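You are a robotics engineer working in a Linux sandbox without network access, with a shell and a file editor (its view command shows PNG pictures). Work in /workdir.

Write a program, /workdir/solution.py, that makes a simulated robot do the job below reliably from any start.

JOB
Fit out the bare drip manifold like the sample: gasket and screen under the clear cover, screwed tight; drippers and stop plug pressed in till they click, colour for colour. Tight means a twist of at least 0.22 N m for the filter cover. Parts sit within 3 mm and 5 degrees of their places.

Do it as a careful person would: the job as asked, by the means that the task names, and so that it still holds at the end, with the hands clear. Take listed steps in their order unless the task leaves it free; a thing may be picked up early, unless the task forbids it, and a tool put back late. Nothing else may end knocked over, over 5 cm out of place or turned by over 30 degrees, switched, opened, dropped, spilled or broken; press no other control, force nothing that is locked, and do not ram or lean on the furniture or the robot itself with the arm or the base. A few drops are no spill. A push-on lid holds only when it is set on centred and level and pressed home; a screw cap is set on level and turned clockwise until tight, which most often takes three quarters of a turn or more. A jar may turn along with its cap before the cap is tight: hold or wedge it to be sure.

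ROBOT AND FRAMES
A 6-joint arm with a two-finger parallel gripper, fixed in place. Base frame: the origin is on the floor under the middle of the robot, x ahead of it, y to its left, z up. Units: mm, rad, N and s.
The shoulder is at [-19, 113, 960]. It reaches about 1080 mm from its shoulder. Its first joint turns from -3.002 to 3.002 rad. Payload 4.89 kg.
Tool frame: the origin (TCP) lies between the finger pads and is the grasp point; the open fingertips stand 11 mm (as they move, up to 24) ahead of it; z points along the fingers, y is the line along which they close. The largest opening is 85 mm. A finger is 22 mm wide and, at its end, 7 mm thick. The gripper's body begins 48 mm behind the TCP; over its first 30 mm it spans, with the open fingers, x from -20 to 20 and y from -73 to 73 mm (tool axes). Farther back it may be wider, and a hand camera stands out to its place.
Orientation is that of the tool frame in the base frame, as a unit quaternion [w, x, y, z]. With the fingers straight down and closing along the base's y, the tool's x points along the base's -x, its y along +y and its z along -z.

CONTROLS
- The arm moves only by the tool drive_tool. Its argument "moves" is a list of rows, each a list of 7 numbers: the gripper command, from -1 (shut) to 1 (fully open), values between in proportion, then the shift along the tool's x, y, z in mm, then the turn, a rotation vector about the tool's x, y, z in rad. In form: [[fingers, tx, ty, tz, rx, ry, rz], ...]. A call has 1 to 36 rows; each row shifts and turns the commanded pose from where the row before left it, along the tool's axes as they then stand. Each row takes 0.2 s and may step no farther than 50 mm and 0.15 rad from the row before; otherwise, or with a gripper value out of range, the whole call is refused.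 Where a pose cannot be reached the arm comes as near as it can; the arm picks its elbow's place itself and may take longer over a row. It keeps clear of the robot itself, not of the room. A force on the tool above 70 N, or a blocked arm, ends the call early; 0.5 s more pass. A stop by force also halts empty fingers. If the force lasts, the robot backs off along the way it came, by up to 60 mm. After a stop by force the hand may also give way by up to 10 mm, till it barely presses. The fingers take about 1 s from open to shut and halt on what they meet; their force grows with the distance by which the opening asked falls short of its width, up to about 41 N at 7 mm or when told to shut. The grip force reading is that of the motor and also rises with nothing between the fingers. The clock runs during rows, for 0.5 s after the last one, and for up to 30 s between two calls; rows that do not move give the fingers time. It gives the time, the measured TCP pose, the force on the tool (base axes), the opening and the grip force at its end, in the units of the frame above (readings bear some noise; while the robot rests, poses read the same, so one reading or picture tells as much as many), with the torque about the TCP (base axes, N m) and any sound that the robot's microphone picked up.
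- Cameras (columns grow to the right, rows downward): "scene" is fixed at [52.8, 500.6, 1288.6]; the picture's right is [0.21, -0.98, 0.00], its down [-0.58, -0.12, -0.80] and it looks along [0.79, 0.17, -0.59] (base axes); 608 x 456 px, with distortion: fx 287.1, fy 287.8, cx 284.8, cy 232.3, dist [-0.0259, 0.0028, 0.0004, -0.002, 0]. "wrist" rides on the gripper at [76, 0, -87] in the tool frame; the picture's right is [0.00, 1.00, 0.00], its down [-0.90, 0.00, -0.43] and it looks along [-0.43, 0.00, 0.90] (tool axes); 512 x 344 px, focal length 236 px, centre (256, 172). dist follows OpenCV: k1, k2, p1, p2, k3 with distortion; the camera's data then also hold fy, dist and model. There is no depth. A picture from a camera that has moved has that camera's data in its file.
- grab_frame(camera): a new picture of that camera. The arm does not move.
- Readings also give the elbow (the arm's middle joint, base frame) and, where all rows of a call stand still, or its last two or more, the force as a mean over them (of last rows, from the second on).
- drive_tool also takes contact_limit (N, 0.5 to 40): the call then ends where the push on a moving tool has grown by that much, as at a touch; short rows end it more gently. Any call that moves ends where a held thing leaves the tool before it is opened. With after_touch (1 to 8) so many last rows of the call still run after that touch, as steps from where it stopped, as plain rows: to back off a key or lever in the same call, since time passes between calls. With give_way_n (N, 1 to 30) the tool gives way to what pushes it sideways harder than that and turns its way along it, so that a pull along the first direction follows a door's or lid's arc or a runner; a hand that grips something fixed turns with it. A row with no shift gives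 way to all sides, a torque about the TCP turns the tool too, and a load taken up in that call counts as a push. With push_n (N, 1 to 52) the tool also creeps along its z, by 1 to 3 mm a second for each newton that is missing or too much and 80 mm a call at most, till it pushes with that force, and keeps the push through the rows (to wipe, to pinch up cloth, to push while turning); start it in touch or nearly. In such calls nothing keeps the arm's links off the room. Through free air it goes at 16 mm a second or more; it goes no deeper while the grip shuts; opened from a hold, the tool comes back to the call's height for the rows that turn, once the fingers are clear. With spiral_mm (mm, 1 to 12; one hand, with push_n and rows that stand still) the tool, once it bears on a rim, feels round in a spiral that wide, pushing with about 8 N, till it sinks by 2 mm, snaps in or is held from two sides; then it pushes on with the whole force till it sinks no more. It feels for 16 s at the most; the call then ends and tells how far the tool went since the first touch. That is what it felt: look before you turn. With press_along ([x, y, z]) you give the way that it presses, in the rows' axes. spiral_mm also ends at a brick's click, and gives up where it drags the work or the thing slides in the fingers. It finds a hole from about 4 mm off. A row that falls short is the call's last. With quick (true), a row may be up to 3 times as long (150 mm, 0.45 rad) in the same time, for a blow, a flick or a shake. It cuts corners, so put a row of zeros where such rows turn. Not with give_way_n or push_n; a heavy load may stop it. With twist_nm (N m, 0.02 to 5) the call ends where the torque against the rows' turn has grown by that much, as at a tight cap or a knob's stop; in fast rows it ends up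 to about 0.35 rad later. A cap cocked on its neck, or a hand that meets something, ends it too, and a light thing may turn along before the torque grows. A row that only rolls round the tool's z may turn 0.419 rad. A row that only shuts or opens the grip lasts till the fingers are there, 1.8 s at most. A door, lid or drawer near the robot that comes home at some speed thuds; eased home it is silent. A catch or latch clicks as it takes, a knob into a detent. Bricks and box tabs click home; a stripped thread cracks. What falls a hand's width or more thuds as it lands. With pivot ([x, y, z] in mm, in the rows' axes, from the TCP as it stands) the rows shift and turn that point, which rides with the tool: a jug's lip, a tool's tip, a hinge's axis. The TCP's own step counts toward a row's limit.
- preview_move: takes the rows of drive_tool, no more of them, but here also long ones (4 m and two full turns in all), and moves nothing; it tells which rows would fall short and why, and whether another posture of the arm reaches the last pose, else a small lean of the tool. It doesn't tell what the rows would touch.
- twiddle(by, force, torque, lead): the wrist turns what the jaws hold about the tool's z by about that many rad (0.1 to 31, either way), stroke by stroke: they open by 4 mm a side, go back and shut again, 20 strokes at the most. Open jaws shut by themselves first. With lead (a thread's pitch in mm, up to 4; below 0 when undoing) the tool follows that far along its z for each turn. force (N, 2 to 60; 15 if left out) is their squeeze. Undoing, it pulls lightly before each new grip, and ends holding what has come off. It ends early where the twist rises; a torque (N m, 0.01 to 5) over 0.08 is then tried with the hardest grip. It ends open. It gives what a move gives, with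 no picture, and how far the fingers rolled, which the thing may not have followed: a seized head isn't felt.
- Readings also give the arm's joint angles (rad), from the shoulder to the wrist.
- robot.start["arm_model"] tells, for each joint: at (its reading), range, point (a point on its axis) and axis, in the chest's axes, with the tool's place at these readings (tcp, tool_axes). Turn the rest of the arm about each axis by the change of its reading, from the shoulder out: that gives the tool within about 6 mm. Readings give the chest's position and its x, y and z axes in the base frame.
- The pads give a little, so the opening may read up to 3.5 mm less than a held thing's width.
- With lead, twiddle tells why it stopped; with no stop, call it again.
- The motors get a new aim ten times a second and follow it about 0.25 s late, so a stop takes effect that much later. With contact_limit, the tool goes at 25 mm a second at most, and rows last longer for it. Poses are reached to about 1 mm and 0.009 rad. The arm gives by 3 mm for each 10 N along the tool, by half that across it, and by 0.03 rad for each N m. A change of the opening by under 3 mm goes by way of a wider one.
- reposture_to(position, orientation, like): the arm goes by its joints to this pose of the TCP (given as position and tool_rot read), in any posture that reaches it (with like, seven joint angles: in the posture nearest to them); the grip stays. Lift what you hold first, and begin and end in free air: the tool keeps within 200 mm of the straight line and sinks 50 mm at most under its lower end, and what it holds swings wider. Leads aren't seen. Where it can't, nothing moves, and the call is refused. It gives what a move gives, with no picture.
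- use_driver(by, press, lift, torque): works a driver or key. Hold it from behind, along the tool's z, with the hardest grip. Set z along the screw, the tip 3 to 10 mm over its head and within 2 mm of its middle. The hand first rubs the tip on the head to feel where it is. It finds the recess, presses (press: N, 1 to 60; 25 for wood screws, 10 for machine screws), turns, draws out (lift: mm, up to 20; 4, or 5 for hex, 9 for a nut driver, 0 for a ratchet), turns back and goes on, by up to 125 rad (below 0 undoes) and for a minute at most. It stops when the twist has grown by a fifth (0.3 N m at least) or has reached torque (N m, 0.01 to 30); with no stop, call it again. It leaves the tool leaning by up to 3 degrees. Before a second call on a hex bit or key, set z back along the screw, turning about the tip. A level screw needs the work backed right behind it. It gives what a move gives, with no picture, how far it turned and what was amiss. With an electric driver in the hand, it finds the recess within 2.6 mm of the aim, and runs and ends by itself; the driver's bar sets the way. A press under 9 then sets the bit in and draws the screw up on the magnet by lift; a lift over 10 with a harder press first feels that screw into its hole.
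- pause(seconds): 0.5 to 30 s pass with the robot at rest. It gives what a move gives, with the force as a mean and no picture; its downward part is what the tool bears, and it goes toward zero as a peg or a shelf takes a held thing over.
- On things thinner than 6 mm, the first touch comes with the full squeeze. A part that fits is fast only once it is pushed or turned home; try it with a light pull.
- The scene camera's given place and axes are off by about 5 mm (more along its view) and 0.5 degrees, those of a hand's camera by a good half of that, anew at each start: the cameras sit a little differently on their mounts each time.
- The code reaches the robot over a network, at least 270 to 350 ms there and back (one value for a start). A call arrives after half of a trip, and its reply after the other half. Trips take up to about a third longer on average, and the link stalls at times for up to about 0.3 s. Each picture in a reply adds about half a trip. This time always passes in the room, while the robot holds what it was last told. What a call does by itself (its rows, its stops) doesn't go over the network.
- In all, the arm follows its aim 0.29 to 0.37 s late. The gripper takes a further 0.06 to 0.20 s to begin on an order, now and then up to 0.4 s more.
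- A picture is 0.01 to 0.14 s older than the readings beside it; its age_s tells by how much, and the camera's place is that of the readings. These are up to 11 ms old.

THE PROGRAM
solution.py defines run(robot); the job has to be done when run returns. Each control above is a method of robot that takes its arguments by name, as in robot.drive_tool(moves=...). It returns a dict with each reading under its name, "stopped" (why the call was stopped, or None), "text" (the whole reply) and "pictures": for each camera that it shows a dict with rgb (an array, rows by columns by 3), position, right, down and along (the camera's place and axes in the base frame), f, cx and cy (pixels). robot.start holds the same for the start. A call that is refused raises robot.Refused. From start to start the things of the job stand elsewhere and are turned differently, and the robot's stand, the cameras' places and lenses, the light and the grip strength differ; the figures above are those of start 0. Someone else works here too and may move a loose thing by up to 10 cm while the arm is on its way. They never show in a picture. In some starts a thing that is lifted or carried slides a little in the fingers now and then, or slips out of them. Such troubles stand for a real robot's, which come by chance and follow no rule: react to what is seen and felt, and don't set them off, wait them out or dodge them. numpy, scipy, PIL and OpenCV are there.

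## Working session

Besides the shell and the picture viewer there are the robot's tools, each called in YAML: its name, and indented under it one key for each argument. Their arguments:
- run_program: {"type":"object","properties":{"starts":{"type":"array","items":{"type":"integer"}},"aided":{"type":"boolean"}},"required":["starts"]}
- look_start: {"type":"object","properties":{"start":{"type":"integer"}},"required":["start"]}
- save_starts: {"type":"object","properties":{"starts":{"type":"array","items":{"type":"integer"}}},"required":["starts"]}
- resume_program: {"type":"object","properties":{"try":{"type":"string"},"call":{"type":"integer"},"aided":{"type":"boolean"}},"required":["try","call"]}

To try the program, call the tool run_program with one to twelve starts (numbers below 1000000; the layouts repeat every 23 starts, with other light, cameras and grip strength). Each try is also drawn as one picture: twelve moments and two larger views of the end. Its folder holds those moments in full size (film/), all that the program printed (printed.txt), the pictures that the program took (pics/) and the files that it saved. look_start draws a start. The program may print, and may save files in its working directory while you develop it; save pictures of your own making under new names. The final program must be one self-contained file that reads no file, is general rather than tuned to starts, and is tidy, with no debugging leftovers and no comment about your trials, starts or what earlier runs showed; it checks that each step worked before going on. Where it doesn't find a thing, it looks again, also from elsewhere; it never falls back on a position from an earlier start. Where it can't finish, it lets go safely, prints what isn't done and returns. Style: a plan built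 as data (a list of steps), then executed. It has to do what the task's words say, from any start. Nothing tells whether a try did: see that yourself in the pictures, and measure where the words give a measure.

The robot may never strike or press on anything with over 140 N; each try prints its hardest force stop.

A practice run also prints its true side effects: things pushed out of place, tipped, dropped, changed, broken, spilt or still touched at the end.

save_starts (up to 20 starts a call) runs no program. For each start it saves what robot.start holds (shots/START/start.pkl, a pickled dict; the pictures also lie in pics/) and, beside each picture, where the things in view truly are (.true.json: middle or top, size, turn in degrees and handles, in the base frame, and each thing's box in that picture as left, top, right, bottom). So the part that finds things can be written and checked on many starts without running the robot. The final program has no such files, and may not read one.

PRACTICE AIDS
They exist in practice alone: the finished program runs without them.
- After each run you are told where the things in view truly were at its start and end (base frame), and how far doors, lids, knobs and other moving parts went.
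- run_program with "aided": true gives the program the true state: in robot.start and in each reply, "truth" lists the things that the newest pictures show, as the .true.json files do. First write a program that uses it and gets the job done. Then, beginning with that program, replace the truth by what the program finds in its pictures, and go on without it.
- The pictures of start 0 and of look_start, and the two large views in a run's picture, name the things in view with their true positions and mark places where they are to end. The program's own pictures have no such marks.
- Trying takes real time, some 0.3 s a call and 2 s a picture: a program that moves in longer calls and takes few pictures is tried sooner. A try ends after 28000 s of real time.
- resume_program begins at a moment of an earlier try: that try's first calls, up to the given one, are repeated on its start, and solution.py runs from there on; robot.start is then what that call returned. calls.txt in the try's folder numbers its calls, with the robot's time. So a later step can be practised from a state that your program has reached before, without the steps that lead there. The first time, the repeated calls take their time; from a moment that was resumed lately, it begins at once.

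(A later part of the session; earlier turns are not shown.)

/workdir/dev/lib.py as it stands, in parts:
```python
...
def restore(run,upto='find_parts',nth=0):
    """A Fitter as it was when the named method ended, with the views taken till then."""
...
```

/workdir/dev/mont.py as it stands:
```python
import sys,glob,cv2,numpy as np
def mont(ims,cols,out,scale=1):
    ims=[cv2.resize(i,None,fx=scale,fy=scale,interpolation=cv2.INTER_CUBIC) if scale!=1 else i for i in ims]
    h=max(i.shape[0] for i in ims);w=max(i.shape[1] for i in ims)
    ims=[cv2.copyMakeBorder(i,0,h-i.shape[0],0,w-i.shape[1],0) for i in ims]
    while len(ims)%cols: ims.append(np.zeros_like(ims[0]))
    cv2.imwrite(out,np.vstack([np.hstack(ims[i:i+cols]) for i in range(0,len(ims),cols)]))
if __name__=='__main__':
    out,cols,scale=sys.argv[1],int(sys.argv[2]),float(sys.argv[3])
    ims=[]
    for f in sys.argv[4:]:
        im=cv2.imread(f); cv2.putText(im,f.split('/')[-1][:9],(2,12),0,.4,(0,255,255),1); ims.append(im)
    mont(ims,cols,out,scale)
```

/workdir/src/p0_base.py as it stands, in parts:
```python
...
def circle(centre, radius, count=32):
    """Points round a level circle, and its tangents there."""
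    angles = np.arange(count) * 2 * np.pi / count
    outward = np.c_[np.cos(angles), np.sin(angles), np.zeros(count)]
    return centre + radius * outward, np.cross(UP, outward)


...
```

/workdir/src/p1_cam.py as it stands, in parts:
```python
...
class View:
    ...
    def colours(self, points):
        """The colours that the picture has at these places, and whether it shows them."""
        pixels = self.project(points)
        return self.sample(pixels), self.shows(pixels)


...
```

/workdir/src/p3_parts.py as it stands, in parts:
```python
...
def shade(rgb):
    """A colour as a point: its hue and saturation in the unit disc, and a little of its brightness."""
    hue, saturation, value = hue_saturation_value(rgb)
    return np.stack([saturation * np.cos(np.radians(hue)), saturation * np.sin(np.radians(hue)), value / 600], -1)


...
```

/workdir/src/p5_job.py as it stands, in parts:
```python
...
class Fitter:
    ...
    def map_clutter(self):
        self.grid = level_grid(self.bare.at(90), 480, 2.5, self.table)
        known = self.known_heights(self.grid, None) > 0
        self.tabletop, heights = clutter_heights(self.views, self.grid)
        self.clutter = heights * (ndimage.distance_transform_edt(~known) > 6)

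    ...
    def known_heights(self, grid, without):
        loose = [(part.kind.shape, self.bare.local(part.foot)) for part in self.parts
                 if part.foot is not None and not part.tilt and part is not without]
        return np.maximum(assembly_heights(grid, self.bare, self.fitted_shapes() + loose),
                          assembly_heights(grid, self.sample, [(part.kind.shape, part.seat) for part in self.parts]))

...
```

```bash
cd /workdir && cat src/p5_job.py
```

```text
# ---------------------------------------------------------------- the job

@dataclass
class Hold:
    """A part in the hand: the tool's pitch at which it is upright, and its foot in the tool frame."""
    part: Part
    pitch: float
    foot: np.ndarray
    set_down_at: float = None  # the tilt at which it goes back on the table; None if it is to be fitted
    misses: int = 0

    def points(self):
        return self.foot + self.part.whole.surface(np.zeros(3)) @ tool_axes(0.0, self.pitch)


class Fitter:
    def __init__(self, robot):
        self.robot, self.arm = robot, Arm(robot)
        self.mount, self.table = np.zeros(6), USUAL_TABLE
        self.bare = self.sample = self.hold = None
        self.views, self.parts = [], []

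    # -------- getting about

    def floor(self, axes):
        """The lowest height of the tool's origin at which the hand and its load pass over everything."""
        points = np.vstack([hand_points(self.arm.width), *([self.hold.points()] if self.hold else [])])
        return self.table + HEADROOM - (points @ axes[2]).min()

    def check(self, stopped):
        if self.hold and self.arm.width < self.hold.part.kind.width - 5:
            raise Setback(f"the {self.hold.part.name} has left the hand")
        if stopped:
            raise Setback(f"the arm was {stopped}")

    def travel(self, place, axes):
        self.check(self.arm.follow(self.arm.route(place, axes, self.floor)))

    def lower(self, place, axes):
        self.check(self.arm.move(place, axes, pace=5.0, contact_limit=8))

    def rise(self):
        arm = self.arm
        self.check(arm.move(at_height(arm.place, max(arm.place[2], self.floor(arm.axes))), pace=15.0))

    # -------- looking

    def picture(self):
        self.check(self.arm.call("drive_tool", moves=[self.arm.row()]))
        return View(self.robot.grab_frame(camera="wrist")["pictures"]["wrist"], self.mount, self.arm.width)

    def look(self, target, distance, yaw=None, slant=0.0):
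        """A picture of the target from about that far off, that yaw and that slant from straight above."""
        now = posture(self.arm.place, self.arm.axes)[1]
        level = -np.arcsin(LINE_OF_SIGHT[0])
        options = []
        for pitch in level + np.radians(np.arange(-48, 31, 6)):
            lowest = self.floor(tool_axes(0, pitch))
            for turn in np.radians(np.arange(0, 360, 15)) + (yaw if yaw is not None else yaw_and_pitch(self.arm.axes)[0]):
                axes = tool_axes(turn, pitch)
                ray, under = axes @ LINE_OF_SIGHT, target - axes @ CAMERA_AT
                place = under - ray * max(distance, (under[2] - lowest) / ray[2])
                if reachable(place, axes):
                    wish = 0.1 * abs(posture(place, axes)[1] - now) if yaw is None else 0.5 * abs(wrap(turn - yaw))
                    options.append((abs(level - slant - pitch) + wish, place, axes))
        if not options:
            raise Setback("no pose of the arm shows that place")
        self.travel(*min(options, key=lambda option: option[0])[1:])
        return self.picture()

    def find_manifold(self):
        hand, tried = self.arm.place, []
        spots = likely_spots(View(self.robot.start["pictures"]["scene"]), hand)
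        spots += [at_height(SHOULDER + 700 * heading(bearing(hand) + turn), self.table)
                  for turn in (0, 0.7, -0.7, 1.4, -1.4)]
        for spot in spots:
            nearer = SHOULDER + (spot - SHOULDER) * min(1, 800 / flat_distance(spot, SHOULDER))
            for bar in dark_bars(self.look(at_height(nearer, self.table), 500, bearing(spot)), self.table):
                if flat_distance(bar, SHOULDER) < 1000 and sum(flat_distance(bar, old) < 60 for old in tried) < 2:
                    tried.append(bar)
                    view = self.look(bar, 290, bearing(bar) + 0.8 * (-1) ** len(tried))
                    self.bare = find_bare_manifold(view, bar, self.table)
                    if self.bare:
                        return
        raise Setback("the bare manifold is nowhere to be seen")

    def calibrate_camera(self):
        middle = self.bare.at(100, 0, DECK)
        self.table = self.bare.origin[2]
        self.views = [self.look(middle, 215, bearing(middle) + turn, slant) for turn, slant in
                      ((2.5, 0.0), (1.3, 0.6), (0.1, 0.1), (-1.2, 0.6), (-1.8, -0.4), (-2.7, 0.0))]
        self.mount, self.bare = calibrate(self.views, self.bare)
        self.table = self.bare.origin[2]
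        for view in self.views:
            view.correct(self.mount)

    def look_round(self, spot, distance=250):
        return [self.look(spot, distance, bearing(spot) + turn, 0.25) for turn in (-1.9, 0.0, 1.9)]

    def survey(self):
        for along, left in ((-110, -70), (90, -90), (290, -60), (270, 140), (90, 170), (-70, 270), (-110, 130)):
            self.views.append(self.look(self.bare.at(along, left, 20), 290))

    def read_sample(self):
        """Finds the sample and lists the parts that it shows, in the order in which they go on."""
        faces = ring_candidates(self.views, self.bare.at(100), 330, self.table + PRESS_IN.seat + PRESS_IN.shape.face,
                                PRESS_IN.face_edges, 30)
        frames = [frame_of_row(faces[index], self.table) for index in rows_of_seven(faces, 0.03)]
        frames = [frame for frame in frames if flat_distance(frame.at(128), self.bare.at(128)) > 30]
        if not frames:
            raise Setback("the sample is nowhere to be seen")
        filter_parts = [Part("gasket", GASKET, 0.0, ORANGE, GASKET.shape),
                        Part("screen", SCREEN, 0.0, LIGHT_BLUE, WHOLE_SCREEN),
                        Part("cover", COVER, 0.0, DARK_GREY, WHOLE_COVER)]
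        ports = [Part(f"dripper of port {k + 1}", PRESS_IN, along, None, WHOLE_DRIPPER) for k, along in enumerate(PORTS)]
        self.sample, share = fit_manifold(self.views, max(frames, key=partial(right_way_round, self.views)),
                                          [(part.kind.shape, part.seat) for part in filter_parts + ports])
        if share < 0.3:
            raise Setback("the sample does not show clearly")
        for part in ports:
            part.shade = shade_at(self.views, PRESS_IN, self.sample.at(*part.seat))
        plug = max(ports, key=lambda part: ring_colour(self.views, self.sample.at(part.along, 0, 52), 0.5).min())
        plug.name, plug.whole = "stop plug", WHOLE_PLUG
        self.parts = filter_parts + [part for part in ports[::-1] if part is not plug] + [plug]

    def on_a_manifold(self, foot):
        places = [frame.local(foot) for frame in (self.bare, self.sample)]
        return any(BASE_SPAN[0] < u < BASE_SPAN[1] and abs(v) < BASE_HALF_WIDTH for u, v, _ in places)

    def mismatch(self, part, views, foot):
        """How unlike the part the colour is at this place: under 1 where it will do."""
        seen = shade_at(views, part.kind, foot)
        own = np.linalg.norm(seen - part.shade)
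        nearest = min(np.linalg.norm(seen - other.shade) for other in self.parts if other.kind is part.kind)
        return own / (0.25 if part.kind is PRESS_IN else 0.42) + (own > nearest + 0.03)

    def identify(self, parts, views, around, half):
        """Gives those of the parts a foot that the views show standing loose."""
        for kind in {part.kind for part in parts}:
            found = [(foot, share) for foot, share in standing_parts(views, kind, around, half, self.table)
                     if not self.on_a_manifold(foot)]
            for part in (part for part in parts if part.kind is kind):
                taken = [other.foot for other in self.parts if other.foot is not None]
                options = [(self.mismatch(part, views, foot), share, foot) for foot, share in found
                           if all(flat_distance(foot, other) > 12 for other in taken)]
                options = [option for option in options if option[0] < 1]
                if options:
                    part.foot = part.last_seen = min(options, key=lambda option: 0.5 * option[0] - option[1])[2]

    def missing(self):
        return [part for part in self.parts if not part.fitted and part.foot is None]

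    def find_parts(self):
        self.identify(self.missing(), self.views, self.bare.at(90), 420)
        for along, left in ((-150, 60), (-20, -120), (200, -120), (340, 0), (300, 200), (90, 60), (-100, 260)):
            if self.missing():
                spot = self.bare.at(along, left, 20)
                self.identify(self.missing(), self.look_round(spot), spot, 220)
        if self.missing():
            raise Setback("not found: " + ", ".join(part.name for part in self.missing()))

    def locate_manifold(self, views):
        """Measures the manifold's place anew, however far it has been moved; tells whether the views show it."""
        fits = [fit_manifold(views, self.bare, self.fitted_shapes())]
        if fits[0][1] < 0.65:
            middle = self.bare.at(PORTS.mean())
            points = np.vstack([ring_candidates(views, middle, 230, self.table + PRESS_IN.seat + PRESS_IN.shape.face,
                                                PRESS_IN.face_edges, 20),
                                *(holes(view, middle, self.table + DECK) for view in views)])
            frames = [frame_of_row(points[index], self.table) for index in rows_of_seven(points, 0.03)]
            frames = {tuple(np.round(frame.origin / 8)): frame for frame in frames
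                      if flat_distance(frame.at(PORTS.mean()), self.sample.at(PORTS.mean())) > 30}
            fits += [fit_manifold(views, frame, self.fitted_shapes()) for frame in frames.values()]
        frame, share = max(fits, key=lambda fit: fit[1])
        if share > 0.5:
            self.bare = frame
        return share > 0.5

    def look_at_manifold(self, along=PORTS[2]):
        for distance in (215, 340):
            views = self.look_round(self.bare.at(along, 0, DECK), distance)
            if self.hold:
                for view in views:
                    view.hide(self.held_surface(view))
            if self.locate_manifold(views):
                return views
        raise Setback("the manifold is nowhere to be seen")

    def take_stock(self, lost):
        """Looks everything over afresh, as a part is not where it was thought to be."""
        self.views = self.look_at_manifold() + self.look_round(at_height(lost.last_seen, self.table + 20))
        self.survey()
        for part in self.parts:
            part.foot = None
        self.find_parts()
        self.map_clutter()

    def map_clutter(self):
        self.grid = level_grid(self.bare.at(90), 480, 2.5, self.table)
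        known = self.known_heights(self.grid, None) > 0
        self.tabletop, heights = clutter_heights(self.views, self.grid)
        self.clutter = heights * (ndimage.distance_transform_edt(~known) > 6)

    def fitted_shapes(self):
        return [(part.kind.shape, part.seat) for part in self.parts if part.fitted]

    # -------- choosing a hold

    def known_heights(self, grid, without):
        loose = [(part.kind.shape, self.bare.local(part.foot)) for part in self.parts
                 if part.foot is not None and not part.tilt and part is not without]
        return np.maximum(assembly_heights(grid, self.bare, self.fitted_shapes() + loose),
                          assembly_heights(grid, self.sample, [(part.kind.shape, part.seat) for part in self.parts]))

    def reliefs(self, around, without):
        """What is known to stand round a place, and what may stand there besides; one part is left out."""
        grid = level_grid(around, 190, 1.5, self.table)
        cells = (grid - self.grid[0, 0]) / 2.5
        clutter = ndimage.map_coordinates(self.clutter, [cells[..., 1], cells[..., 0]], order=0)
        return Relief(grid, self.known_heights(grid, without)), Relief(grid, clutter)

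    def awkwardness(self, kind, places, axes, reliefs):
        """Next to 0 for poses at which the arm is at ease and the hand has room round such a part; 1 is too much."""
        hand = np.vstack([hand_points(kind.opening), hand_points(kind.width)])
        points = places[..., None, :] + hand @ np.swapaxes(axes, -1, -2)
        return strain(places, axes, self.table) + 3 * reliefs[0].crowding(points) + reliefs[1].crowding(points)

    def best_axes(self, part, foot, pitch, reliefs):
        """The tool's axes for holding the part upright with its foot at this place, and how awkward that is."""
        kind = part.kind
        in_hand = kind.foot_in_hand(pitch)
        yaws = self.bare.yaw + np.radians(np.arange(0, 360, 6))
        axes = np.array([tool_axes(yaw, pitch) for yaw in yaws])
        places = foot - axes @ in_hand
        face = in_hand + kind.shape.face * axes[0, 2]
        sight = face + np.linspace(0.1, 0.6, 12)[:, None] * (CAMERA_AT - face)
        sight = places[:, None] + sight @ np.swapaxes(axes, -1, -2)
        cost = self.awkwardness(kind, places, axes, reliefs)
        cost += 0.2 * reliefs[0].crowding(sight) + 0.1 * reliefs[1].crowding(sight)
        cost += (1.0 if kind is GASKET else 0.05) * np.sin(yaws - self.bare.yaw) ** 2
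        return axes[cost.argmin()], cost.min()

    def hold_for_fitting(self, part):
        """The tool's axes and the hold for picking up a standing part such that it can be fitted at the same pitch."""
        sites = [(foot, self.reliefs(foot, part)) for foot in (part.foot, self.seat_for_planning(part))]
        options = []
        for pitch in LOWEST_PITCH + np.radians(np.arange(0, 66, 5)):
            (axes, at_pick), (_, at_seat) = (self.best_axes(part, foot, pitch, reliefs) for foot, reliefs in sites)
            cost = at_pick + at_seat + (4.0 if part.kind is GASKET else 1.5) * abs(pitch) - 0.3 * pitch
            options.append((cost, axes, Hold(part, pitch, part.kind.foot_in_hand(pitch))))
        return min(options, key=lambda option: option[0])[1:]

    def hold_for_turning(self, part):
        """The same for a toppled part: to give it a quarter turn or, for want of room, to take it where there is more."""
        reliefs, options = self.reliefs(part.foot, part), []
        sides = [(part.yaw, QUARTER), (part.yaw + np.pi, -QUARTER)]
        for yaw, tilt in sides if part.tilt == QUARTER else [(yaw, np.pi) for yaw in np.radians(np.arange(0, 360, 10))]:
            for pitch in LOWEST_PITCH + np.radians(np.arange(0, 61, 10)):
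                axes, turns = tool_axes(yaw, pitch), tilt > 0 and pitch == LOWEST_PITCH
                in_hand = part.kind.toppled_foot_in_hand(pitch, tilt, part.foot[2] - self.table)
                cost = self.awkwardness(part.kind, part.foot - axes @ in_hand, axes, reliefs)
                options.append((cost + (0 if turns else 0.4 + abs(pitch)), axes,
                                Hold(part, pitch + tilt, in_hand, tilt - turns * QUARTER)))
        return min(options, key=lambda option: option[0])[1:]

    def free_pose(self):
        """A pose at which the held part rests on a clear spot of the table, with room for the next hold on it too."""
        hold, part = self.hold, self.hold.part
        tilt, heights = hold.set_down_at, (self.known_heights(self.grid, part), self.clutter)
        room = 2.5 * np.minimum(ndimage.distance_transform_edt(self.tabletop),
                                ndimage.distance_transform_edt(np.maximum(*heights) == 0))[::8, ::8]
        roomy = room > min(55, 0.8 * room.max())
        feet = self.grid[::8, ::8][roomy] + part.rest_height(tilt) * UP
        reliefs, options = [Relief(self.grid, layer) for layer in heights], []
        for yaw in np.radians(np.arange(0, 360, 15)):
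            axes = tool_axes(yaw, hold.pitch - tilt)
            places = feet - axes @ hold.foot
            cost = self.awkwardness(part.kind, places, axes, reliefs) + strain(places, tool_axes(yaw, 0.0), self.table)
            cost += 10 / room[roomy] + flat_distance(feet, self.bare.at(90)) / 2000
            if tilt:
                next_axes = tool_axes(yaw + np.pi * (tilt < 0), LOWEST_PITCH)
                in_hand = part.kind.toppled_foot_in_hand(LOWEST_PITCH, abs(tilt), part.rest_height(tilt))
                cost += self.awkwardness(part.kind, feet - next_axes @ in_hand, next_axes, reliefs)
            options.append((cost.min(), places[cost.argmin()], axes))
        return min(options, key=lambda option: option[0])[1:]

    def seat_for_planning(self, part):
        return self.bare.at(part.along, 0, part.kind.landing + (3 if part.kind is GASKET else 0))

    # -------- picking up and setting down

    def pick(self, part):
        arm, kind = self.arm, part.kind
        axes, hold = self.hold_for_turning(part) if part.tilt else self.hold_for_fitting(part)
        lowest = (part.foot + (hand_points(kind.width) - hold.foot) @ axes.T)[:, 2].min()
        off_the_table = max(self.table + 4 - lowest, 0)
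        just_clear = part.points[:, 2].max() + 3 - lowest
        grasp = lambda over: part.foot - axes @ hold.foot + over * UP
        arm.opening = kind.opening
        self.travel(grasp(0), axes)
        self.lower(grasp(just_clear + 20), axes)
        self.confirm(part, self.picture())
        arm.settle(grasp(just_clear), axes)
        arm.move(grasp(off_the_table), axes, pace=2.5, contact_limit=5)
        if arm.place[2] > grasp(off_the_table + 4)[2]:
            raise Setback(f"the fingers met something beside the {part.name}")
        if off_the_table:
            arm.grip(kind.width + 6)
            arm.move(grasp(-1.0), axes, pace=1.0, contact_limit=3)
        arm.grip(0)
        foot, part.foot = part.foot, None
        if not -3 < arm.width - kind.width < (6 if part.tilt else 3):
            raise Setback(f"the fingers did not close on the {part.name}")
        hold.foot = (foot - arm.place) @ arm.axes * [1, 0, 1]
        self.hold = hold
        self.check(arm.move(arm.place + 16 * UP, axes, pace=4.0))
        self.rise()

    def confirm(self, part, view):
        """Measures the part's place from near by."""
        if part.tilt: return
        foot, share = fit_near(view, part, part.foot, level_grid((0, 0), 6, 0.5, 0.0).reshape(-1, 3))
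        if share < 0.5 or self.mismatch(part, [view], foot) > 1.3:
            part.foot = None
            raise Setback(f"the {part.name} is not where it was")
        part.foot = part.last_seen = foot

    def set_down(self):
        arm = self.arm
        place, axes = self.free_pose()
        self.travel(place, tool_axes(yaw_and_pitch(axes)[0], 0.0))
        self.travel(place, axes)
        self.lower(place + 20 * UP, axes)
        arm.settle(place + 10 * UP, axes)
        arm.move(place - 5 * UP, axes, pace=0.8, contact_limit=2)
        self.let_go()

    def let_go(self):
        part = self.hold.part
        part.last_seen = self.held_foot()
        self.arm.grip(part.kind.opening)
        self.hold = None
        self.check(self.arm.move(self.arm.place + 20 * UP, pace=5.0))
        self.rise()

    # -------- fitting

    def held_foot(self):
        return self.arm.place + self.arm.axes @ self.hold.foot

    def held_height(self):
        return self.held_foot()[2] - self.table

    def held_surface(self, view):
        """Points on the held part as it was when the view was taken."""
        return view.given_place + (self.hold.points() - CAMERA_AT) @ CAMERA_AXES @ view.given_axes.T

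    def take_aim(self, span):
        """Measures where the part sits in the hand and where the manifold stands; tells whether that shows."""
        arm, part, view = self.arm, self.hold.part, self.picture()
        fingers, view.hidden = view.hidden, np.zeros_like(view.hidden)
        across = Frame(np.zeros(3), yaw_and_pitch(arm.axes)[0])
        shifts = across.at(*np.meshgrid(np.arange(-7, 7.1, 0.5), np.arange(-1.5, 1.6, 0.5))).reshape(-1, 3)
        foot, share = fit_near(view, part, self.held_foot(), shifts)
        if share > 0.4:
            self.hold.foot = (foot - arm.place) @ arm.axes
        view.hidden = fingers
        view.hide(self.held_surface(view))
        frame, share = fit_manifold([view], self.bare, self.fitted_shapes(), span, part.along, yaw_stiffness=60)
        if share > 0.62:
            self.bare = frame
        return share > 0.62

    def press_down(self, force, rows, **options):
        self.arm.call("drive_tool", moves=[self.arm.row()] * rows, push_n=force,
                      press_along=[float(v) for v in -self.arm.axes[2]], **options)
        self.check(None)

    def clicked(self):
        return bool(self.arm.sounds) and any(word in self.arm.sounds[-1] for word in ("snap", "click"))

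    def bring_over_seat(self, part):
        seat = self.seat_for_planning(part)
        axes, _ = self.best_axes(part, seat, self.hold.pitch, self.reliefs(seat, part))
        self.travel(seat - axes @ self.hold.foot, axes)
        return axes

    def insert(self, part):
        arm, kind = self.arm, part.kind
        axes = self.bring_over_seat(part)
        if not self.take_aim(span=6):
            self.look_at_manifold()
            axes = self.bring_over_seat(part)
        over_seat = lambda height: self.bare.at(part.along, 0, height) - axes @ self.hold.foot
        self.check(arm.move(at_height(over_seat(0), arm.place[2]), axes))
        self.lower(over_seat(kind.entry + 10), axes)
        self.take_aim(span=0)
        arm.settle(over_seat(kind.entry + 2.5), axes, tolerance=0.4)
        arm.sounds.clear()
        arm.move(over_seat(kind.landing - 2), axes, pace=1.5, contact_limit=4)
        if self.held_height() > kind.landing + 2.5 and not self.clicked():
            self.press_down(8, 3, spiral_mm=3)
        self.check(None)
        if self.held_height() > kind.entry - 3 and not self.clicked():
            self.hold.foot -= np.clip(self.held_height() - kind.entry, 0, 15) * arm.axes[2]
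            raise Setback(f"the {part.name} does not go in")
        if kind is PRESS_IN:
            for force in (7, 11, 16):
                if not self.clicked():
                    self.press_down(force, 5)
            if not self.clicked():
                raise Setback(f"the {part.name} does not click")
        part.fitted = True
        self.let_go()

    def fit(self, part):
        if not part.fitted and not self.hold:
            if part.foot is None:
                self.take_stock(part)
            self.pick(part)
        if not part.fitted:
            self.insert(part)
        if part.kind in (GASKET, SCREEN) and self.out_of_place([part], self.look_at_manifold(0.0)):
            part.fitted = False
            raise Setback(f"the {part.name} does not sit in its place")

    def screw_tight(self, cover):
        arm = self.arm
        self.look_at_manifold(0.0)
        place = self.bare.at(0, 0, COVER.landing + 1) - tool_axes(0, 0) @ COVER.foot_in_hand(0.0)
        axes = min((tool_axes(yaw, 0.0) for yaw in np.radians(np.arange(0, 360, 10))),
                   key=lambda tool: abs(posture(place, tool)[1]))
        arm.opening = COVER.opening
        self.travel(place, axes)
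        arm.settle(place + 31 * UP, axes)
        self.lower(place, axes)
        tight = False
        for _ in range(6):
            if not tight:
                stopped = arm.call("twiddle", by=25, force=25, torque=TIGHTENING_TORQUE, lead=THREAD_PITCH)
                tight = "torque" in (stopped or "") and abs(arm.state["fingers rolled"]) < 0.3
        arm.grip(COVER.opening + 4)
        self.rise()
        if not tight:
            raise Setback("the cover does not come tight")
        if self.out_of_place([cover], self.look_at_manifold(0.0)):
            raise Setback("the cover is not down on its gasket")

    # -------- checking

    def out_of_place(self, parts, views):
        """Those of the parts that the views do not show on their seats."""
        def seated(part):
            seat = self.bare.at(*part.seat)
            foot, share = fit_upright(views, part.kind, seat)
            return share > 0.3 and np.linalg.norm(foot - seat) < 3 and self.mismatch(part, views, foot) < 1.3

        return [part for part in parts if not seated(part)]

    def inspect(self):
        for part in self.parts:
            if not part.fitted:
                self.fit(part)
        amiss = self.out_of_place([part for part in self.parts if part.kind is PRESS_IN], self.look_at_manifold(PORTS[3]))
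        if amiss:
            amiss = self.out_of_place(amiss, self.look_at_manifold(amiss[0].along))
        for part in amiss:
            part.fitted = False
        if amiss:
            raise Setback("not on its seat: " + ", ".join(part.name for part in amiss))

    def recover(self):
        """Takes the hand up and away, with the part if it still holds one."""
        arm = self.arm
        if self.hold and arm.width < self.hold.part.kind.width - 5:
            self.hold = None
        if not self.hold and arm.opening < 1:
            arm.grip(arm.width + 12)
        self.rise()

    def leave(self):
        if self.hold:
            self.hold.set_down_at = self.hold.set_down_at or 0.0
            self.set_down()
        self.rise()


# ---------------------------------------------------------------- the plan

@dataclass
class Step:
    title: str
    action: object
    arguments: tuple = ()
    attempts: int = 3


SURVEY = [
    Step("find the bare manifold", Fitter.find_manifold, attempts=2),
    Step("calibrate the hand's camera on it", Fitter.calibrate_camera),
    Step("look over the table", Fitter.survey),
    Step("read the sample", Fitter.read_sample),
    Step("find the parts", Fitter.find_parts, attempts=2),
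    Step("map what stands in the way", Fitter.map_clutter),
]


def assembly(parts):
    plan = []
    for part in parts:
        plan.append(Step(f"fit the {part.name}", Fitter.fit, (part,), attempts=6))
        if part.kind is COVER:
            plan.append(Step("screw the cover tight", Fitter.screw_tight, (part,)))
    return plan + [Step("inspect the ports", Fitter.inspect)]


def succeeds(title, action, *arguments):
    try:
        action(*arguments)
    except Setback as setback:
        print(f"setback: {title}: {setback}")
        return False
    return True


def execute(fitter, plan):
    """Works through the plan; gives the steps that are not done."""
    for index, step in enumerate(plan):
        for _ in range(step.attempts):
            if succeeds(step.title, step.action, fitter, *step.arguments):
                print(f"done: {step.title}")
                break
            succeeds("draw back", fitter.recover)
        else:
            return plan[index:]
    return []


def run(robot):
    fitter = Fitter(robot)
    left = execute(fitter, SURVEY) or execute(fitter, assembly(fitter.parts))
    succeeds("let go and stand clear", fitter.leave)
    print("not done: " + "; ".join(step.title for step in left) if left else "the manifold is fitted out")
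```

```bash
cd /workdir && cat src/t_log.py src/t_topple.py && cat dev/lib.py dev/judge.py dev/moves.py dev/t19.py dev/t18.py && ls dev runs | head -150
```

```text
_run = run


def run(robot):
    import pickle, traceback, time
    np.set_printoptions(suppress=True, linewidth=200, precision=2)
    log, G = [], globals()

    class R:
        def __getattr__(s, k):
            v = getattr(robot, k)
            if k in ('start', 'Refused'): return v
            def f(**a):
                r = v(**a)
                log.append(('call', k, a, r))
                st = r.get('stopped')
                if k != 'grab_frame' and (st or r.get('heard') or k == 'twiddle' or 'push_n' in a or 'out of reach' in r['text']):
                    print('    #%d' % sum(e[0] == 'call' for e in log), k, {x: y for x, y in a.items() if x not in ('moves', 'press_along')}, r['position'], r.get('mean force', r['force']), r['gripper_width'], r.get('heard', ''), r.get('fingers rolled', ''), (st or '')[:75], 'REACH ' + r['text'][r['text'].index('out of reach'):][:200] if 'out of reach' in r['text'] else '')
                return r
            return f
    state = {'in': []}
    def wrap_method(name):
        inner = getattr(Fitter, name)
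        def outer(self, *a, **k):
            state['f'] = self
            log.append(('enter', name, [getattr(x, 'name', str(x)[:40]) for x in a], {})); state.setdefault('in', []).append(name)
            try: return inner(self, *a, **k)
            finally:
                state['in'].pop()
                log.append(('leave', name, dict(mount=self.mount, bare=self.bare and (self.bare.origin, self.bare.yaw), sample=self.sample and (self.sample.origin, self.sample.yaw), hold=self.hold and (self.hold.part.name, self.hold.pitch, self.hold.foot.copy()), parts=[(p.name, p.foot, p.fitted, p.shade) for p in self.parts])))
        setattr(Fitter, name, outer)
    for name in [n for n in vars(Fitter) if n in ('find_manifold', 'calibrate_camera', 'survey', 'read_sample', 'find_parts', 'pick', 'insert', 'take_aim', 'screw_tight', 'recover', 'out_of_place', 'inspect', 'look_at_manifold', 'take_stock', 'set_down', 'search', 'examine', 'let_go')]: wrap_method(name)
    for step in SURVEY: step.action = getattr(Fitter, step.action.__name__)
    fu, fm, fn = fit_upright, fit_manifold, fit_near
    def fit_near2(view, part, foot, *a, **k):
        x, s = fn(view, part, foot, *a, **k)
        print('    %s part d(tool)' % state['in'][-1], (x - foot) @ state['f'].arm.axes, 'share %.2f' % s, 'mis %.2f' % state['f'].mismatch(part, [view], x), 'w', state['f'].arm.width, 'pitch %.0f' % np.degrees(yaw_and_pitch(state['f'].arm.axes)[1]))
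        return x, s
    def fit_upright2(views, kind, foot, *a, **k):
        x, s = fu(views, kind, foot, *a, **k)
        if state['in'] and state['in'][-1] == 'out_of_place':
            p = min([p for p in state['f'].parts if p.kind is kind], key=lambda p: flat_distance(state['f'].bare.at(*p.seat), foot))
            print('    seated', p.name.split()[0], x - foot, 'share %.2f' % s, 'mis %.2f' % state['f'].mismatch(p, views, x))
        return x, s
    def fit_manifold2(views, frame, *a, **k):
        x, s = fm(views, frame, *a, **k)
        if state['in'] and state['in'][-1] in ('take_aim', 'look_at_manifold'):
            al = state['f'].hold.part.along if state['f'].hold else 0
            print('    %s manifold d(tool)' % state['in'][-1], (x.at(al) - frame.at(al)) @ state['f'].arm.axes, 'dyaw %.2f share %.2f' % (np.degrees(x.yaw - frame.yaw), s))
        return x, s
    G['fit_upright'], G['fit_manifold'], G['fit_near'] = fit_upright2, fit_manifold2, fit_near2
    out = open('trace.txt', 'w'); import builtins
    def tee(*a, **k):
        builtins.print(*a, file=out, flush=True)
        if not str(a[0]).startswith(('  ', 'done')): builtins.print(*a)
    G['print'] = tee
    try: _run(R())
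    except Exception: print(traceback.format_exc())
    print('t', state['f'].arm.state['t'], 'pics', sum(e[1] == 'grab_frame' for e in log), 'cpu', round(time.process_time()))
    pickle.dump(log, open('log.pkl', 'wb'))


def topple(f, part, times):
    """dev: lays a standing part down, and turns it further onto its head"""
    for k in range(times):
        old_fit, old_turn = Fitter.hold_for_fitting, Fitter.hold_for_turning
        if k == 0:
            axes, _ = f.best_axes(part, part.foot, LOWEST_PITCH, f.reliefs(part.foot, part))
            hold = Hold(part, LOWEST_PITCH, part.kind.foot_in_hand(LOWEST_PITCH), -QUARTER)
            if part.kind is not PRESS_IN: hold.foot = hold.foot - 0 * UP
            Fitter.hold_for_fitting = lambda s, p: (axes, hold)
        try: f.pick(part)
        finally: Fitter.hold_for_fitting = old_fit
        f.set_down()
        yaw = yaw_and_pitch(f.arm.axes)[0]
        part.yaw, part.tilt, part.foot = yaw + np.pi, QUARTER, at_height(part.last_seen, f.table + part.rest_height(QUARTER))
        print('  laid', part.name, part.foot, np.degrees(part.yaw))
        shots(f, part)


def shots(f, part):
    mid = part.foot + part.kind.waist * part.axes[:, 2]
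    for turn in (-1.9, 0.0, 1.9): f.look(mid, 200, bearing(mid) + turn, 0.5)
    f.look_round(mid + [40, -30, 0], 290)


def trial(f, part):
    topple(f, part, 1)
    for k in range(3):
        if part.tilt:
            f.pick(part); tilt = f.hold.set_down_at; f.picture(); f.set_down()
            yaw = yaw_and_pitch(f.arm.axes)[0]
            part.yaw, part.tilt, part.foot = yaw + np.pi * (tilt < 0), abs(tilt), at_height(part.last_seen, f.table + part.rest_height(tilt))
            print('  set', part.name, part.foot, np.degrees([part.yaw, part.tilt]))
            shots(f, part)


def assembly(parts):
    order = [parts[-1], parts[1], parts[2], parts[4], parts[5], parts[7]]
    return [Step('trial ' + p.name, lambda f, p: succeeds('trial', trial, f, p) or f.recover(), (p,), attempts=1) for p in order]
import glob,pickle,json,sys,time
sys.path.insert(0,'/workdir/dev')
from mont import mont
exec(''.join(open(f).read() for f in sorted(glob.glob('/workdir/src/p?_*.py'))))
def load(run):
    D=pickle.load(open(run+'/log.pkl','rb')); T={}
    for p,w,t in D['log']:
        for o in t or []: T[(o['name'],tuple(o['centre']))]=o
    D['T']=list(T.values()); return D
RUNS=sorted(glob.glob('/workdir/runs/01[45]_*'))
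def true_frame(D,name='bare'):
    m=[t for t in D['T'] if t['name'].startswith(name)][0]; y=np.radians(m['yaw'])
    return Frame(at_height(np.array(m['centre'])-89*heading(y)-3*heading(y+np.pi/2),740),y)
def draw(view,sets,c=None,half=0,scale=1):
    im=np.clip(view.rgb,0,255).astype(np.uint8)[...,::-1]; im=cv2.resize(im,None,fx=scale,fy=scale,interpolation=cv2.INTER_CUBIC)
    for pts in sets:
        for q in view.project(pts): 
            if abs(q).max()<2000: cv2.circle(im,tuple(int(round((a+.5)*scale-.5)) for a in q),1 if scale>2 else 0,(0,255,0),-1)
    if c is not None:
        q=(view.project(np.array(c,float))*scale).astype(int); h=int(half*scale)
        im=cv2.copyMakeBorder(im,h,h,h,h,0); q=np.clip(q,0,view.size*scale-1).astype(int); im=im[q[1]:q[1]+2*h,q[0]:q[0]+2*h]
    return im
def views_of(run,mount=None):
    out=[]
    for f in sorted(glob.glob(run+'/pics/*_wrist.json'), key=lambda f:int(f.split('/')[-1].split('_')[0])):
        J=json.load(open(f)); J['rgb']=cv2.imread(f[:-4]+'png')[...,::-1].copy(); v=View(J,mount); v.name=f.split('/')[-1][:-11]; out.append(v)
    return out
def restore(run,upto='find_parts',nth=0):
    """A Fitter as it was when the named method ended, with the views taken till then."""
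    L=pickle.load(open('/workdir/runs/%s/log.pkl'%run,'rb')); V=[]; f=Fitter.__new__(Fitter); f.hold=None; on=False; w=85; T={}
    for e in L:
        if e[0]=='enter' and e[1]=='calibrate_camera': on=True
        if e[0]=='call':
            w=e[3].get('gripper_width',w)
            for t in e[3].get('truth') or []: T[(t['name'],tuple(np.round(np.array(t['centre'])/10)))]=t
            if on and e[1]=='grab_frame': V.append((e[3]['pictures']['wrist'],w))
        if e[0]=='leave' and e[1]==upto:
            nth-=1
            if nth<0: S=e[2]; break
    f.mount=S['mount']; f.bare=Frame(*S['bare']); f.sample=Frame(*S['sample']); f.table=f.bare.origin[2]; f.views=[View(p,f.mount,w) for p,w in V]; f.truth=list(T.values())
    f.parts=[]
    for name,foot,fitted,sh in S['parts']:
        k,wh={'gasket':(GASKET,GASKET.shape),'screen':(SCREEN,WHOLE_SCREEN),'cover':(COVER,WHOLE_COVER),'stop plug':(PRESS_IN,WHOLE_PLUG)}.get(name,(PRESS_IN,WHOLE_DRIPPER))
        al=0.0 if k is not PRESS_IN else PORTS[2] if name=='stop plug' else PORTS[int(name[-1])-1]
        p=Part(name,k,al,sh,wh); p.foot=p.last_seen=foot; p.fitted=fitted; f.parts.append(p)
    f.log=L
    return f
"""Summarises tries from their logs: setbacks, spirals, weakest shares."""
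import sys,glob,re
for run in sorted(sum([glob.glob('/workdir/runs/'+a) for a in sys.argv[1:]],[])):
    try: T=open(run+'/trace.txt').read().splitlines()
    except OSError: print(run,'no trace'); continue
    def low(key,pat=r'share ([\d.]+)',f=min):
        v=[float(re.search(pat,l).group(1)) for l in T if key in l and re.search(pat,l)]; return f(v) if v else -1
    off=[sum(float(x)**2 for x in re.search(r'\[(.*)\]',l).group(1).split())**.5 for l in T if l.startswith('    seated')]
    print(run.split('/')[-1],'setb',sum(l.startswith('setback') for l in T),'spir',sum('spiral' in l for l in T),'reach',sum('REACH' in l for l in T),'pop',sum('pop' in l for l in T),
      '| pick',low('pick part'),low('pick part',r'mis ([\d.]+)',max),'held',low('take_aim part'),'aim',low('take_aim manifold'),'look',low('look_at_manifold'),'seat',low('seated'),low('seated',r'mis ([\d.]+)',max),round(max(off or [0]),1),'|',T[-2][:28],T[-1][:7])
"""Shows the truth of parts at the end of each pick/set_down, and big changes of other things."""
import sys,pickle,numpy as np
exec(open('/workdir/src/p0_base.py').read())
np.set_printoptions(suppress=True,precision=0)
for run in sys.argv[1:]:
    L=pickle.load(open('/workdir/runs/%s/log.pkl'%run,'rb')); print(run); n=0; seen={}; cur=None; line=[]
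    for e in L:
        if e[0]=='enter' and e[1] in('pick','set_down'):
            if line: print('   ',' | '.join(line))
            line=['%s #%d %s'%(e[1],n,e[2][0][:18] if e[2] else '')]; last=None
        if e[0]=='call':
            n+=1; r=e[3]
            if 'position' not in r: continue
            A=Rotation.from_quat(np.roll(r['tool_rot'],-1)).as_matrix(); tip=np.array(r['position'])+20*A[:,2]
            T=r.get('truth') or []
            for t in T:
                if 'manifold' in t['name'] or 'holder' in t['name']:
                    o=seen.get(t['name']); c=np.array(t['centre'])
                    if o is not None and np.linalg.norm(c-o)>3: print('  MOVED #%d'%n,t['name'],o,c,'tool',r['position'],r['force'])
                    seen[t['name']]=c
            near=[t for t in T if np.linalg.norm(np.array(t['centre'])-tip)<45 and t['name'].split()[-1] in('plug','dripper','screen','cover','gasket')]
            if near and line:
                t=min(near,key=lambda t:np.linalg.norm(np.array(t['centre'])-tip))
                s='z%d t%d w%d p%d'%(t['foot_top_z'][0]-740,t['tilt'],r['gripper_width'],round(np.degrees(yaw_and_pitch(A)[1])))
                if s!=last: line.append(s+('!' if r['stopped'] else '')); last=s
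    print('   ',' | '.join(line))
exec(open('/workdir/dev/lib.py').read())
np.set_printoptions(suppress=True,precision=2)
S=pickle.load(open('/workdir/dev/top.pkl','rb')); F={}; ims=[]
for run,name,close,wide,t in S[int(sys.argv[1])::2]:
    if run not in F: F[run]=restore(run); F[run].log=None; F[run].views=None
    f=F[run]; p=[p for p in f.parts if p.name==name][0]; c=np.array(t['centre'],float)
    W=[View(q,f.mount,w) for q,w in wide]; t0=time.process_time()
    H=[h for h in colour_patches(W,p,level_grid(c+[40,-30,0],240,2.0,f.table)) if not f.on_a_manifold(h)]
    k=[i for i,h in enumerate(H) if flat_distance(h,c)<p.whole.height/2+12]
    R=[resting_pose(W,p,h,p.rests(f.table)) for h in H[:6]]
    col=lambda q,r: colouring(W,q,r.foot,tipped(r.yaw,r.tilt),NO_SHIFT)[0]
    print(run[-2:],name[-9:],'tilt',t['tilt'],'hint',k,len(H),' '.join('%s%.2f/%d/c%.2f,%.2f'%('*'*(i in k),r.score,np.degrees(r.tilt),col(p,r),max([col(q,r) for q in f.parts if q.kind is p.kind and q is not p] or [0])) for i,r in enumerate(R)),flush=True)
exec(open('/workdir/dev/lib.py').read())
ims=[]
for run in sys.argv[1:]:
    f=restore(run); f.map_clutter(); g=f.grid
    C=[v.colours(g) for v in f.views]; A=np.array([np.where(s[...,None],c,np.nan) for c,s in C]); med=np.nan_to_num(np.nanmedian(A,0)).astype(np.uint8)[...,::-1].copy()
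    b=med.copy(); h=np.maximum(f.clutter,f.known_heights(g,None)); b[h>0]=np.stack([h*2.5,0*h,255-h*2.5],-1)[h>0]; b[~f.tabletop]//=3
    for t in f.truth:
        q=((np.array(t['centre'])-g[0,0])/2.5).astype(int); cv2.circle(b,(int(q[0]),int(q[1])),int(max(t['size'][:2])/5) if max(t['size'][:2])<130 else 1,(0,255,0),1)
    ims+=[med,b]
mont(ims,4,'/workdir/v/a.png',1.1)
dev:
base.py
cal.pkl
calls.py
cand.pkl
held.pkl
inhand.py
judge.py
lib.py
meas.py
meas2.py
meas3.py
meas4.py
mkheld.py
mktop.py
mont.py
moves.py
o0.txt
o1.txt
show.py
sight.pkl
slides.py
t1.py
t10.py
t11.py
t12.py
t13.py
t14.py
t15.py
t16.py
t17.py
t18.py
t19.py
t2.py
t3.py
t4.py
t5.py
t6.py
t7.py
t8.py
t9.py
t_scene.py
top.pkl
x17.npy

runs:
003_start0
004_start17
005_start17
006_start17
007_start17
008_start17
009_start17
010_start17
011_start10
012_start17
013_start0
013_start14
013_start17
014_start23
014_start24
014_start25
014_start26
014_start27
014_start28
014_start29
014_start30
014_start31
014_start32
014_start33
014_start34
015_start35
015_start36
015_start37
015_start38
015_start39
015_start40
015_start41
015_start42
015_start43
015_start44
015_start45
016_start17
017_start17
018_start46
018_start47
018_start48
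018_start49
018_start50
018_start51
018_start52
018_start53
019_start17
020_start54
020_start55
020_start56
020_start57
020_start58
020_start59
020_start60
020_start61
020_start62
020_start63
020_start64
020_start65
021_start66
021_start67
021_start68
021_start69
021_start70
021_start71
021_start72
021_start73
021_start74
021_start75
021_start76
021_start77
022_start63
022_start67
022_start73
```

View /workdir/start0/pics/000_scene.png

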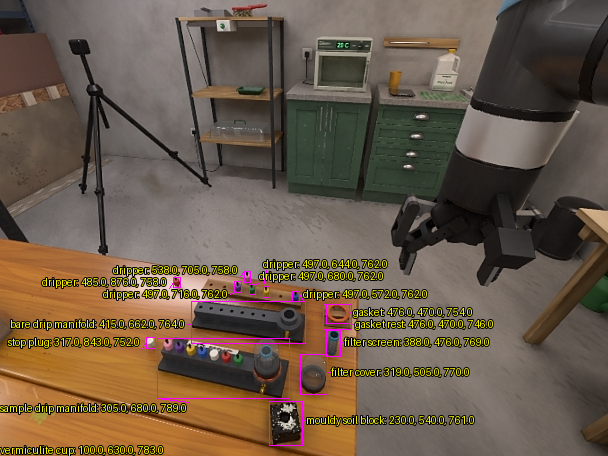

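```bash
cd /workdir && cat > dev/t20.py <<'EOF'
exec(open('/workdir/dev/lib.py').read())
import warnings; warnings.simplefilter('ignore')
ims=[]
for run in sys.argv[1:]:
    f=restore(run); f.map_clutter(); g=f.grid
    C=[v.colours(g) for v in f.views]; A=np.array([np.where(s[...,None],c,np.nan) for c,s in C]); med=np.nan_to_num(np.nanmedian(A,0))
    n=sum(s for c,s in C)
    sh=shade(med); ref=np.median(sh[f.tabletop],axis=0)
    plain=f.tabletop&(n>=2)&(np.linalg.norm(sh-ref,axis=-1)<0.15)
    plain=ndimage.binary_closing(plain,iterations=1)
    med=med.astype(np.uint8)[...,::-1].copy()
    b=med.copy(); b[~plain]=(90,90,90); h=np.maximum(f.clutter,f.known_heights(g,None)); b[h>0]=np.stack([h*2.5,0*h,255-h*2.5],-1)[h>0]; b[~f.tabletop]//=3
    for t in f.truth:
        q=((np.array(t['centre'])-g[0,0])/2.5).astype(int); cv2.circle(b,(int(q[0]),int(q[1])),int(max(t['size'][:2])/5) if max(t['size'][:2])<130 else 1,(0,255,0),1)
    ims+=[med,b]
    print(run,[(t['name'],t['size']) for t in f.truth if t['name'].split()[-1] not in('plug','dripper','screen','cover','gasket','manifold')])
mont(ims,4,'/workdir/v/a.png',1.1)
EOF
python dev/t20.py 021_start66 021_start67 021_start68 021_start69 021_start73 020_start63
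```

```text
021_start66 [('dripper holder', [248.0, 36.0, 14.0]), ('mouldy soil block', [45.0, 45.0, 43.0]), ('gasket rest', [60.0, 60.0, 12.0]), ('vermiculite cup', [76.0, 74.0, 85.0]), ('seed dish', [80.0, 78.0, 25.0]), ('plastic plant pot', [100.0, 100.0, 90.0]), ('plastic plant pot', [100.0, 100.0, 90.0])]
021_start67 [('dripper holder', [248.0, 36.0, 14.0]), ('mouldy soil block', [45.0, 45.0, 43.0]), ('gasket rest', [60.0, 60.0, 12.0]), ('vermiculite cup', [76.0, 74.0, 85.0]), ('seed dish', [80.0, 78.0, 25.0]), ('plastic plant pot', [100.0, 100.0, 90.0]), ('plastic plant pot', [100.0, 100.0, 90.0])]
021_start68 [('dripper holder', [248.0, 36.0, 14.0]), ('mouldy soil block', [45.0, 45.0, 43.0]), ('gasket rest', [60.0, 60.0, 12.0]), ('vermiculite cup', [76.0, 74.0, 85.0]), ('seed dish', [80.0, 78.0, 25.0]), ('plastic plant pot', [100.0, 100.0, 90.0]), ('plastic plant pot', [100.0, 100.0, 90.0])]
021_start69 [('mouldy soil block', [45.0, 45.0, 43.0]), ('vermiculite cup', [76.0, 74.0, 85.0]), ('dripper holder', [248.0, 36.0, 14.0]), ('gasket rest', [60.0, 60.0, 12.0]), ('plastic plant pot', [100.0, 100.0, 90.0]), ('seed dish', [80.0, 78.0, 25.0]), ('plastic plant pot', [100.0, 100.0, 90.0])]
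021_start73 [('dripper holder', [248.0, 36.0, 14.0]), ('mouldy soil block', [45.0, 45.0, 43.0]), ('gasket rest', [60.0, 60.0, 12.0]), ('vermiculite cup', [76.0, 74.0, 85.0]), ('seed dish', [80.0, 78.0, 25.0]), ('plastic plant pot', [100.0, 100.0, 90.0]), ('seed packet', [88.0, 140.0, 2.0]), ('plastic plant pot', [100.0, 100.0, 90.0]), ('plant label', [100.0, 18.0, 2.0]), ('plant label', [100.0, 18.0, 2.0])]Traceback (most recent call last):
  File "/workdir/dev/t20.py", line 5, in <module>
    f=restore(run); f.map_clutter(); g=f.grid
  File "<string>", line 30, in restore
EOFError: Ran out of input
```

View /workdir/v/a.png

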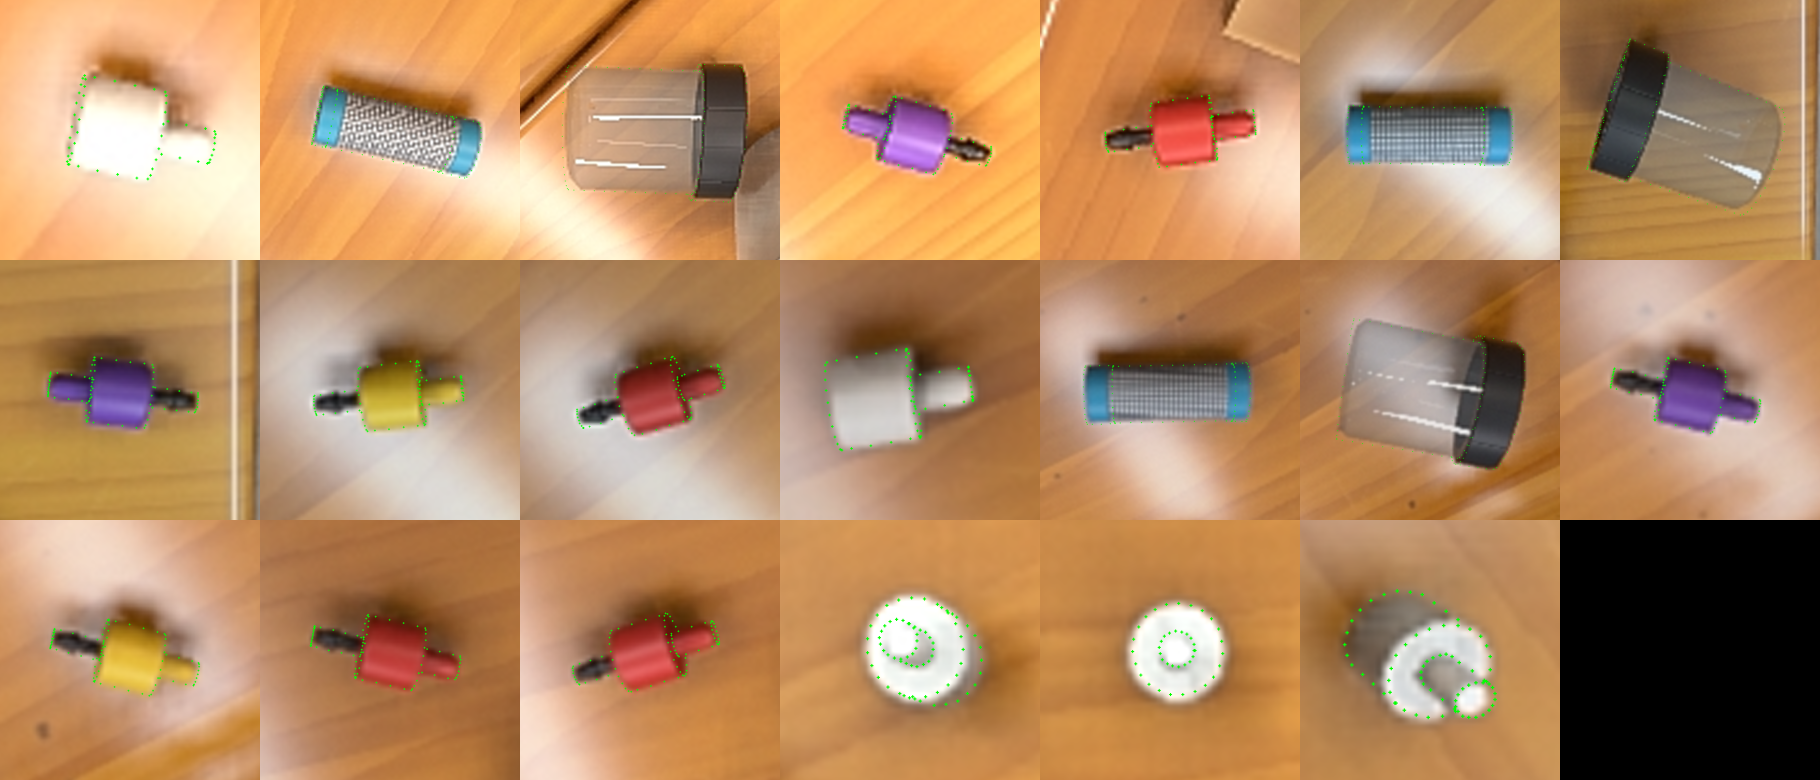

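```bash
cd /workdir && python dev/t20.py 021_start66 021_start67 021_start68 021_start69 021_start73 021_start75 >/dev/null
```

```text
(no output)
```

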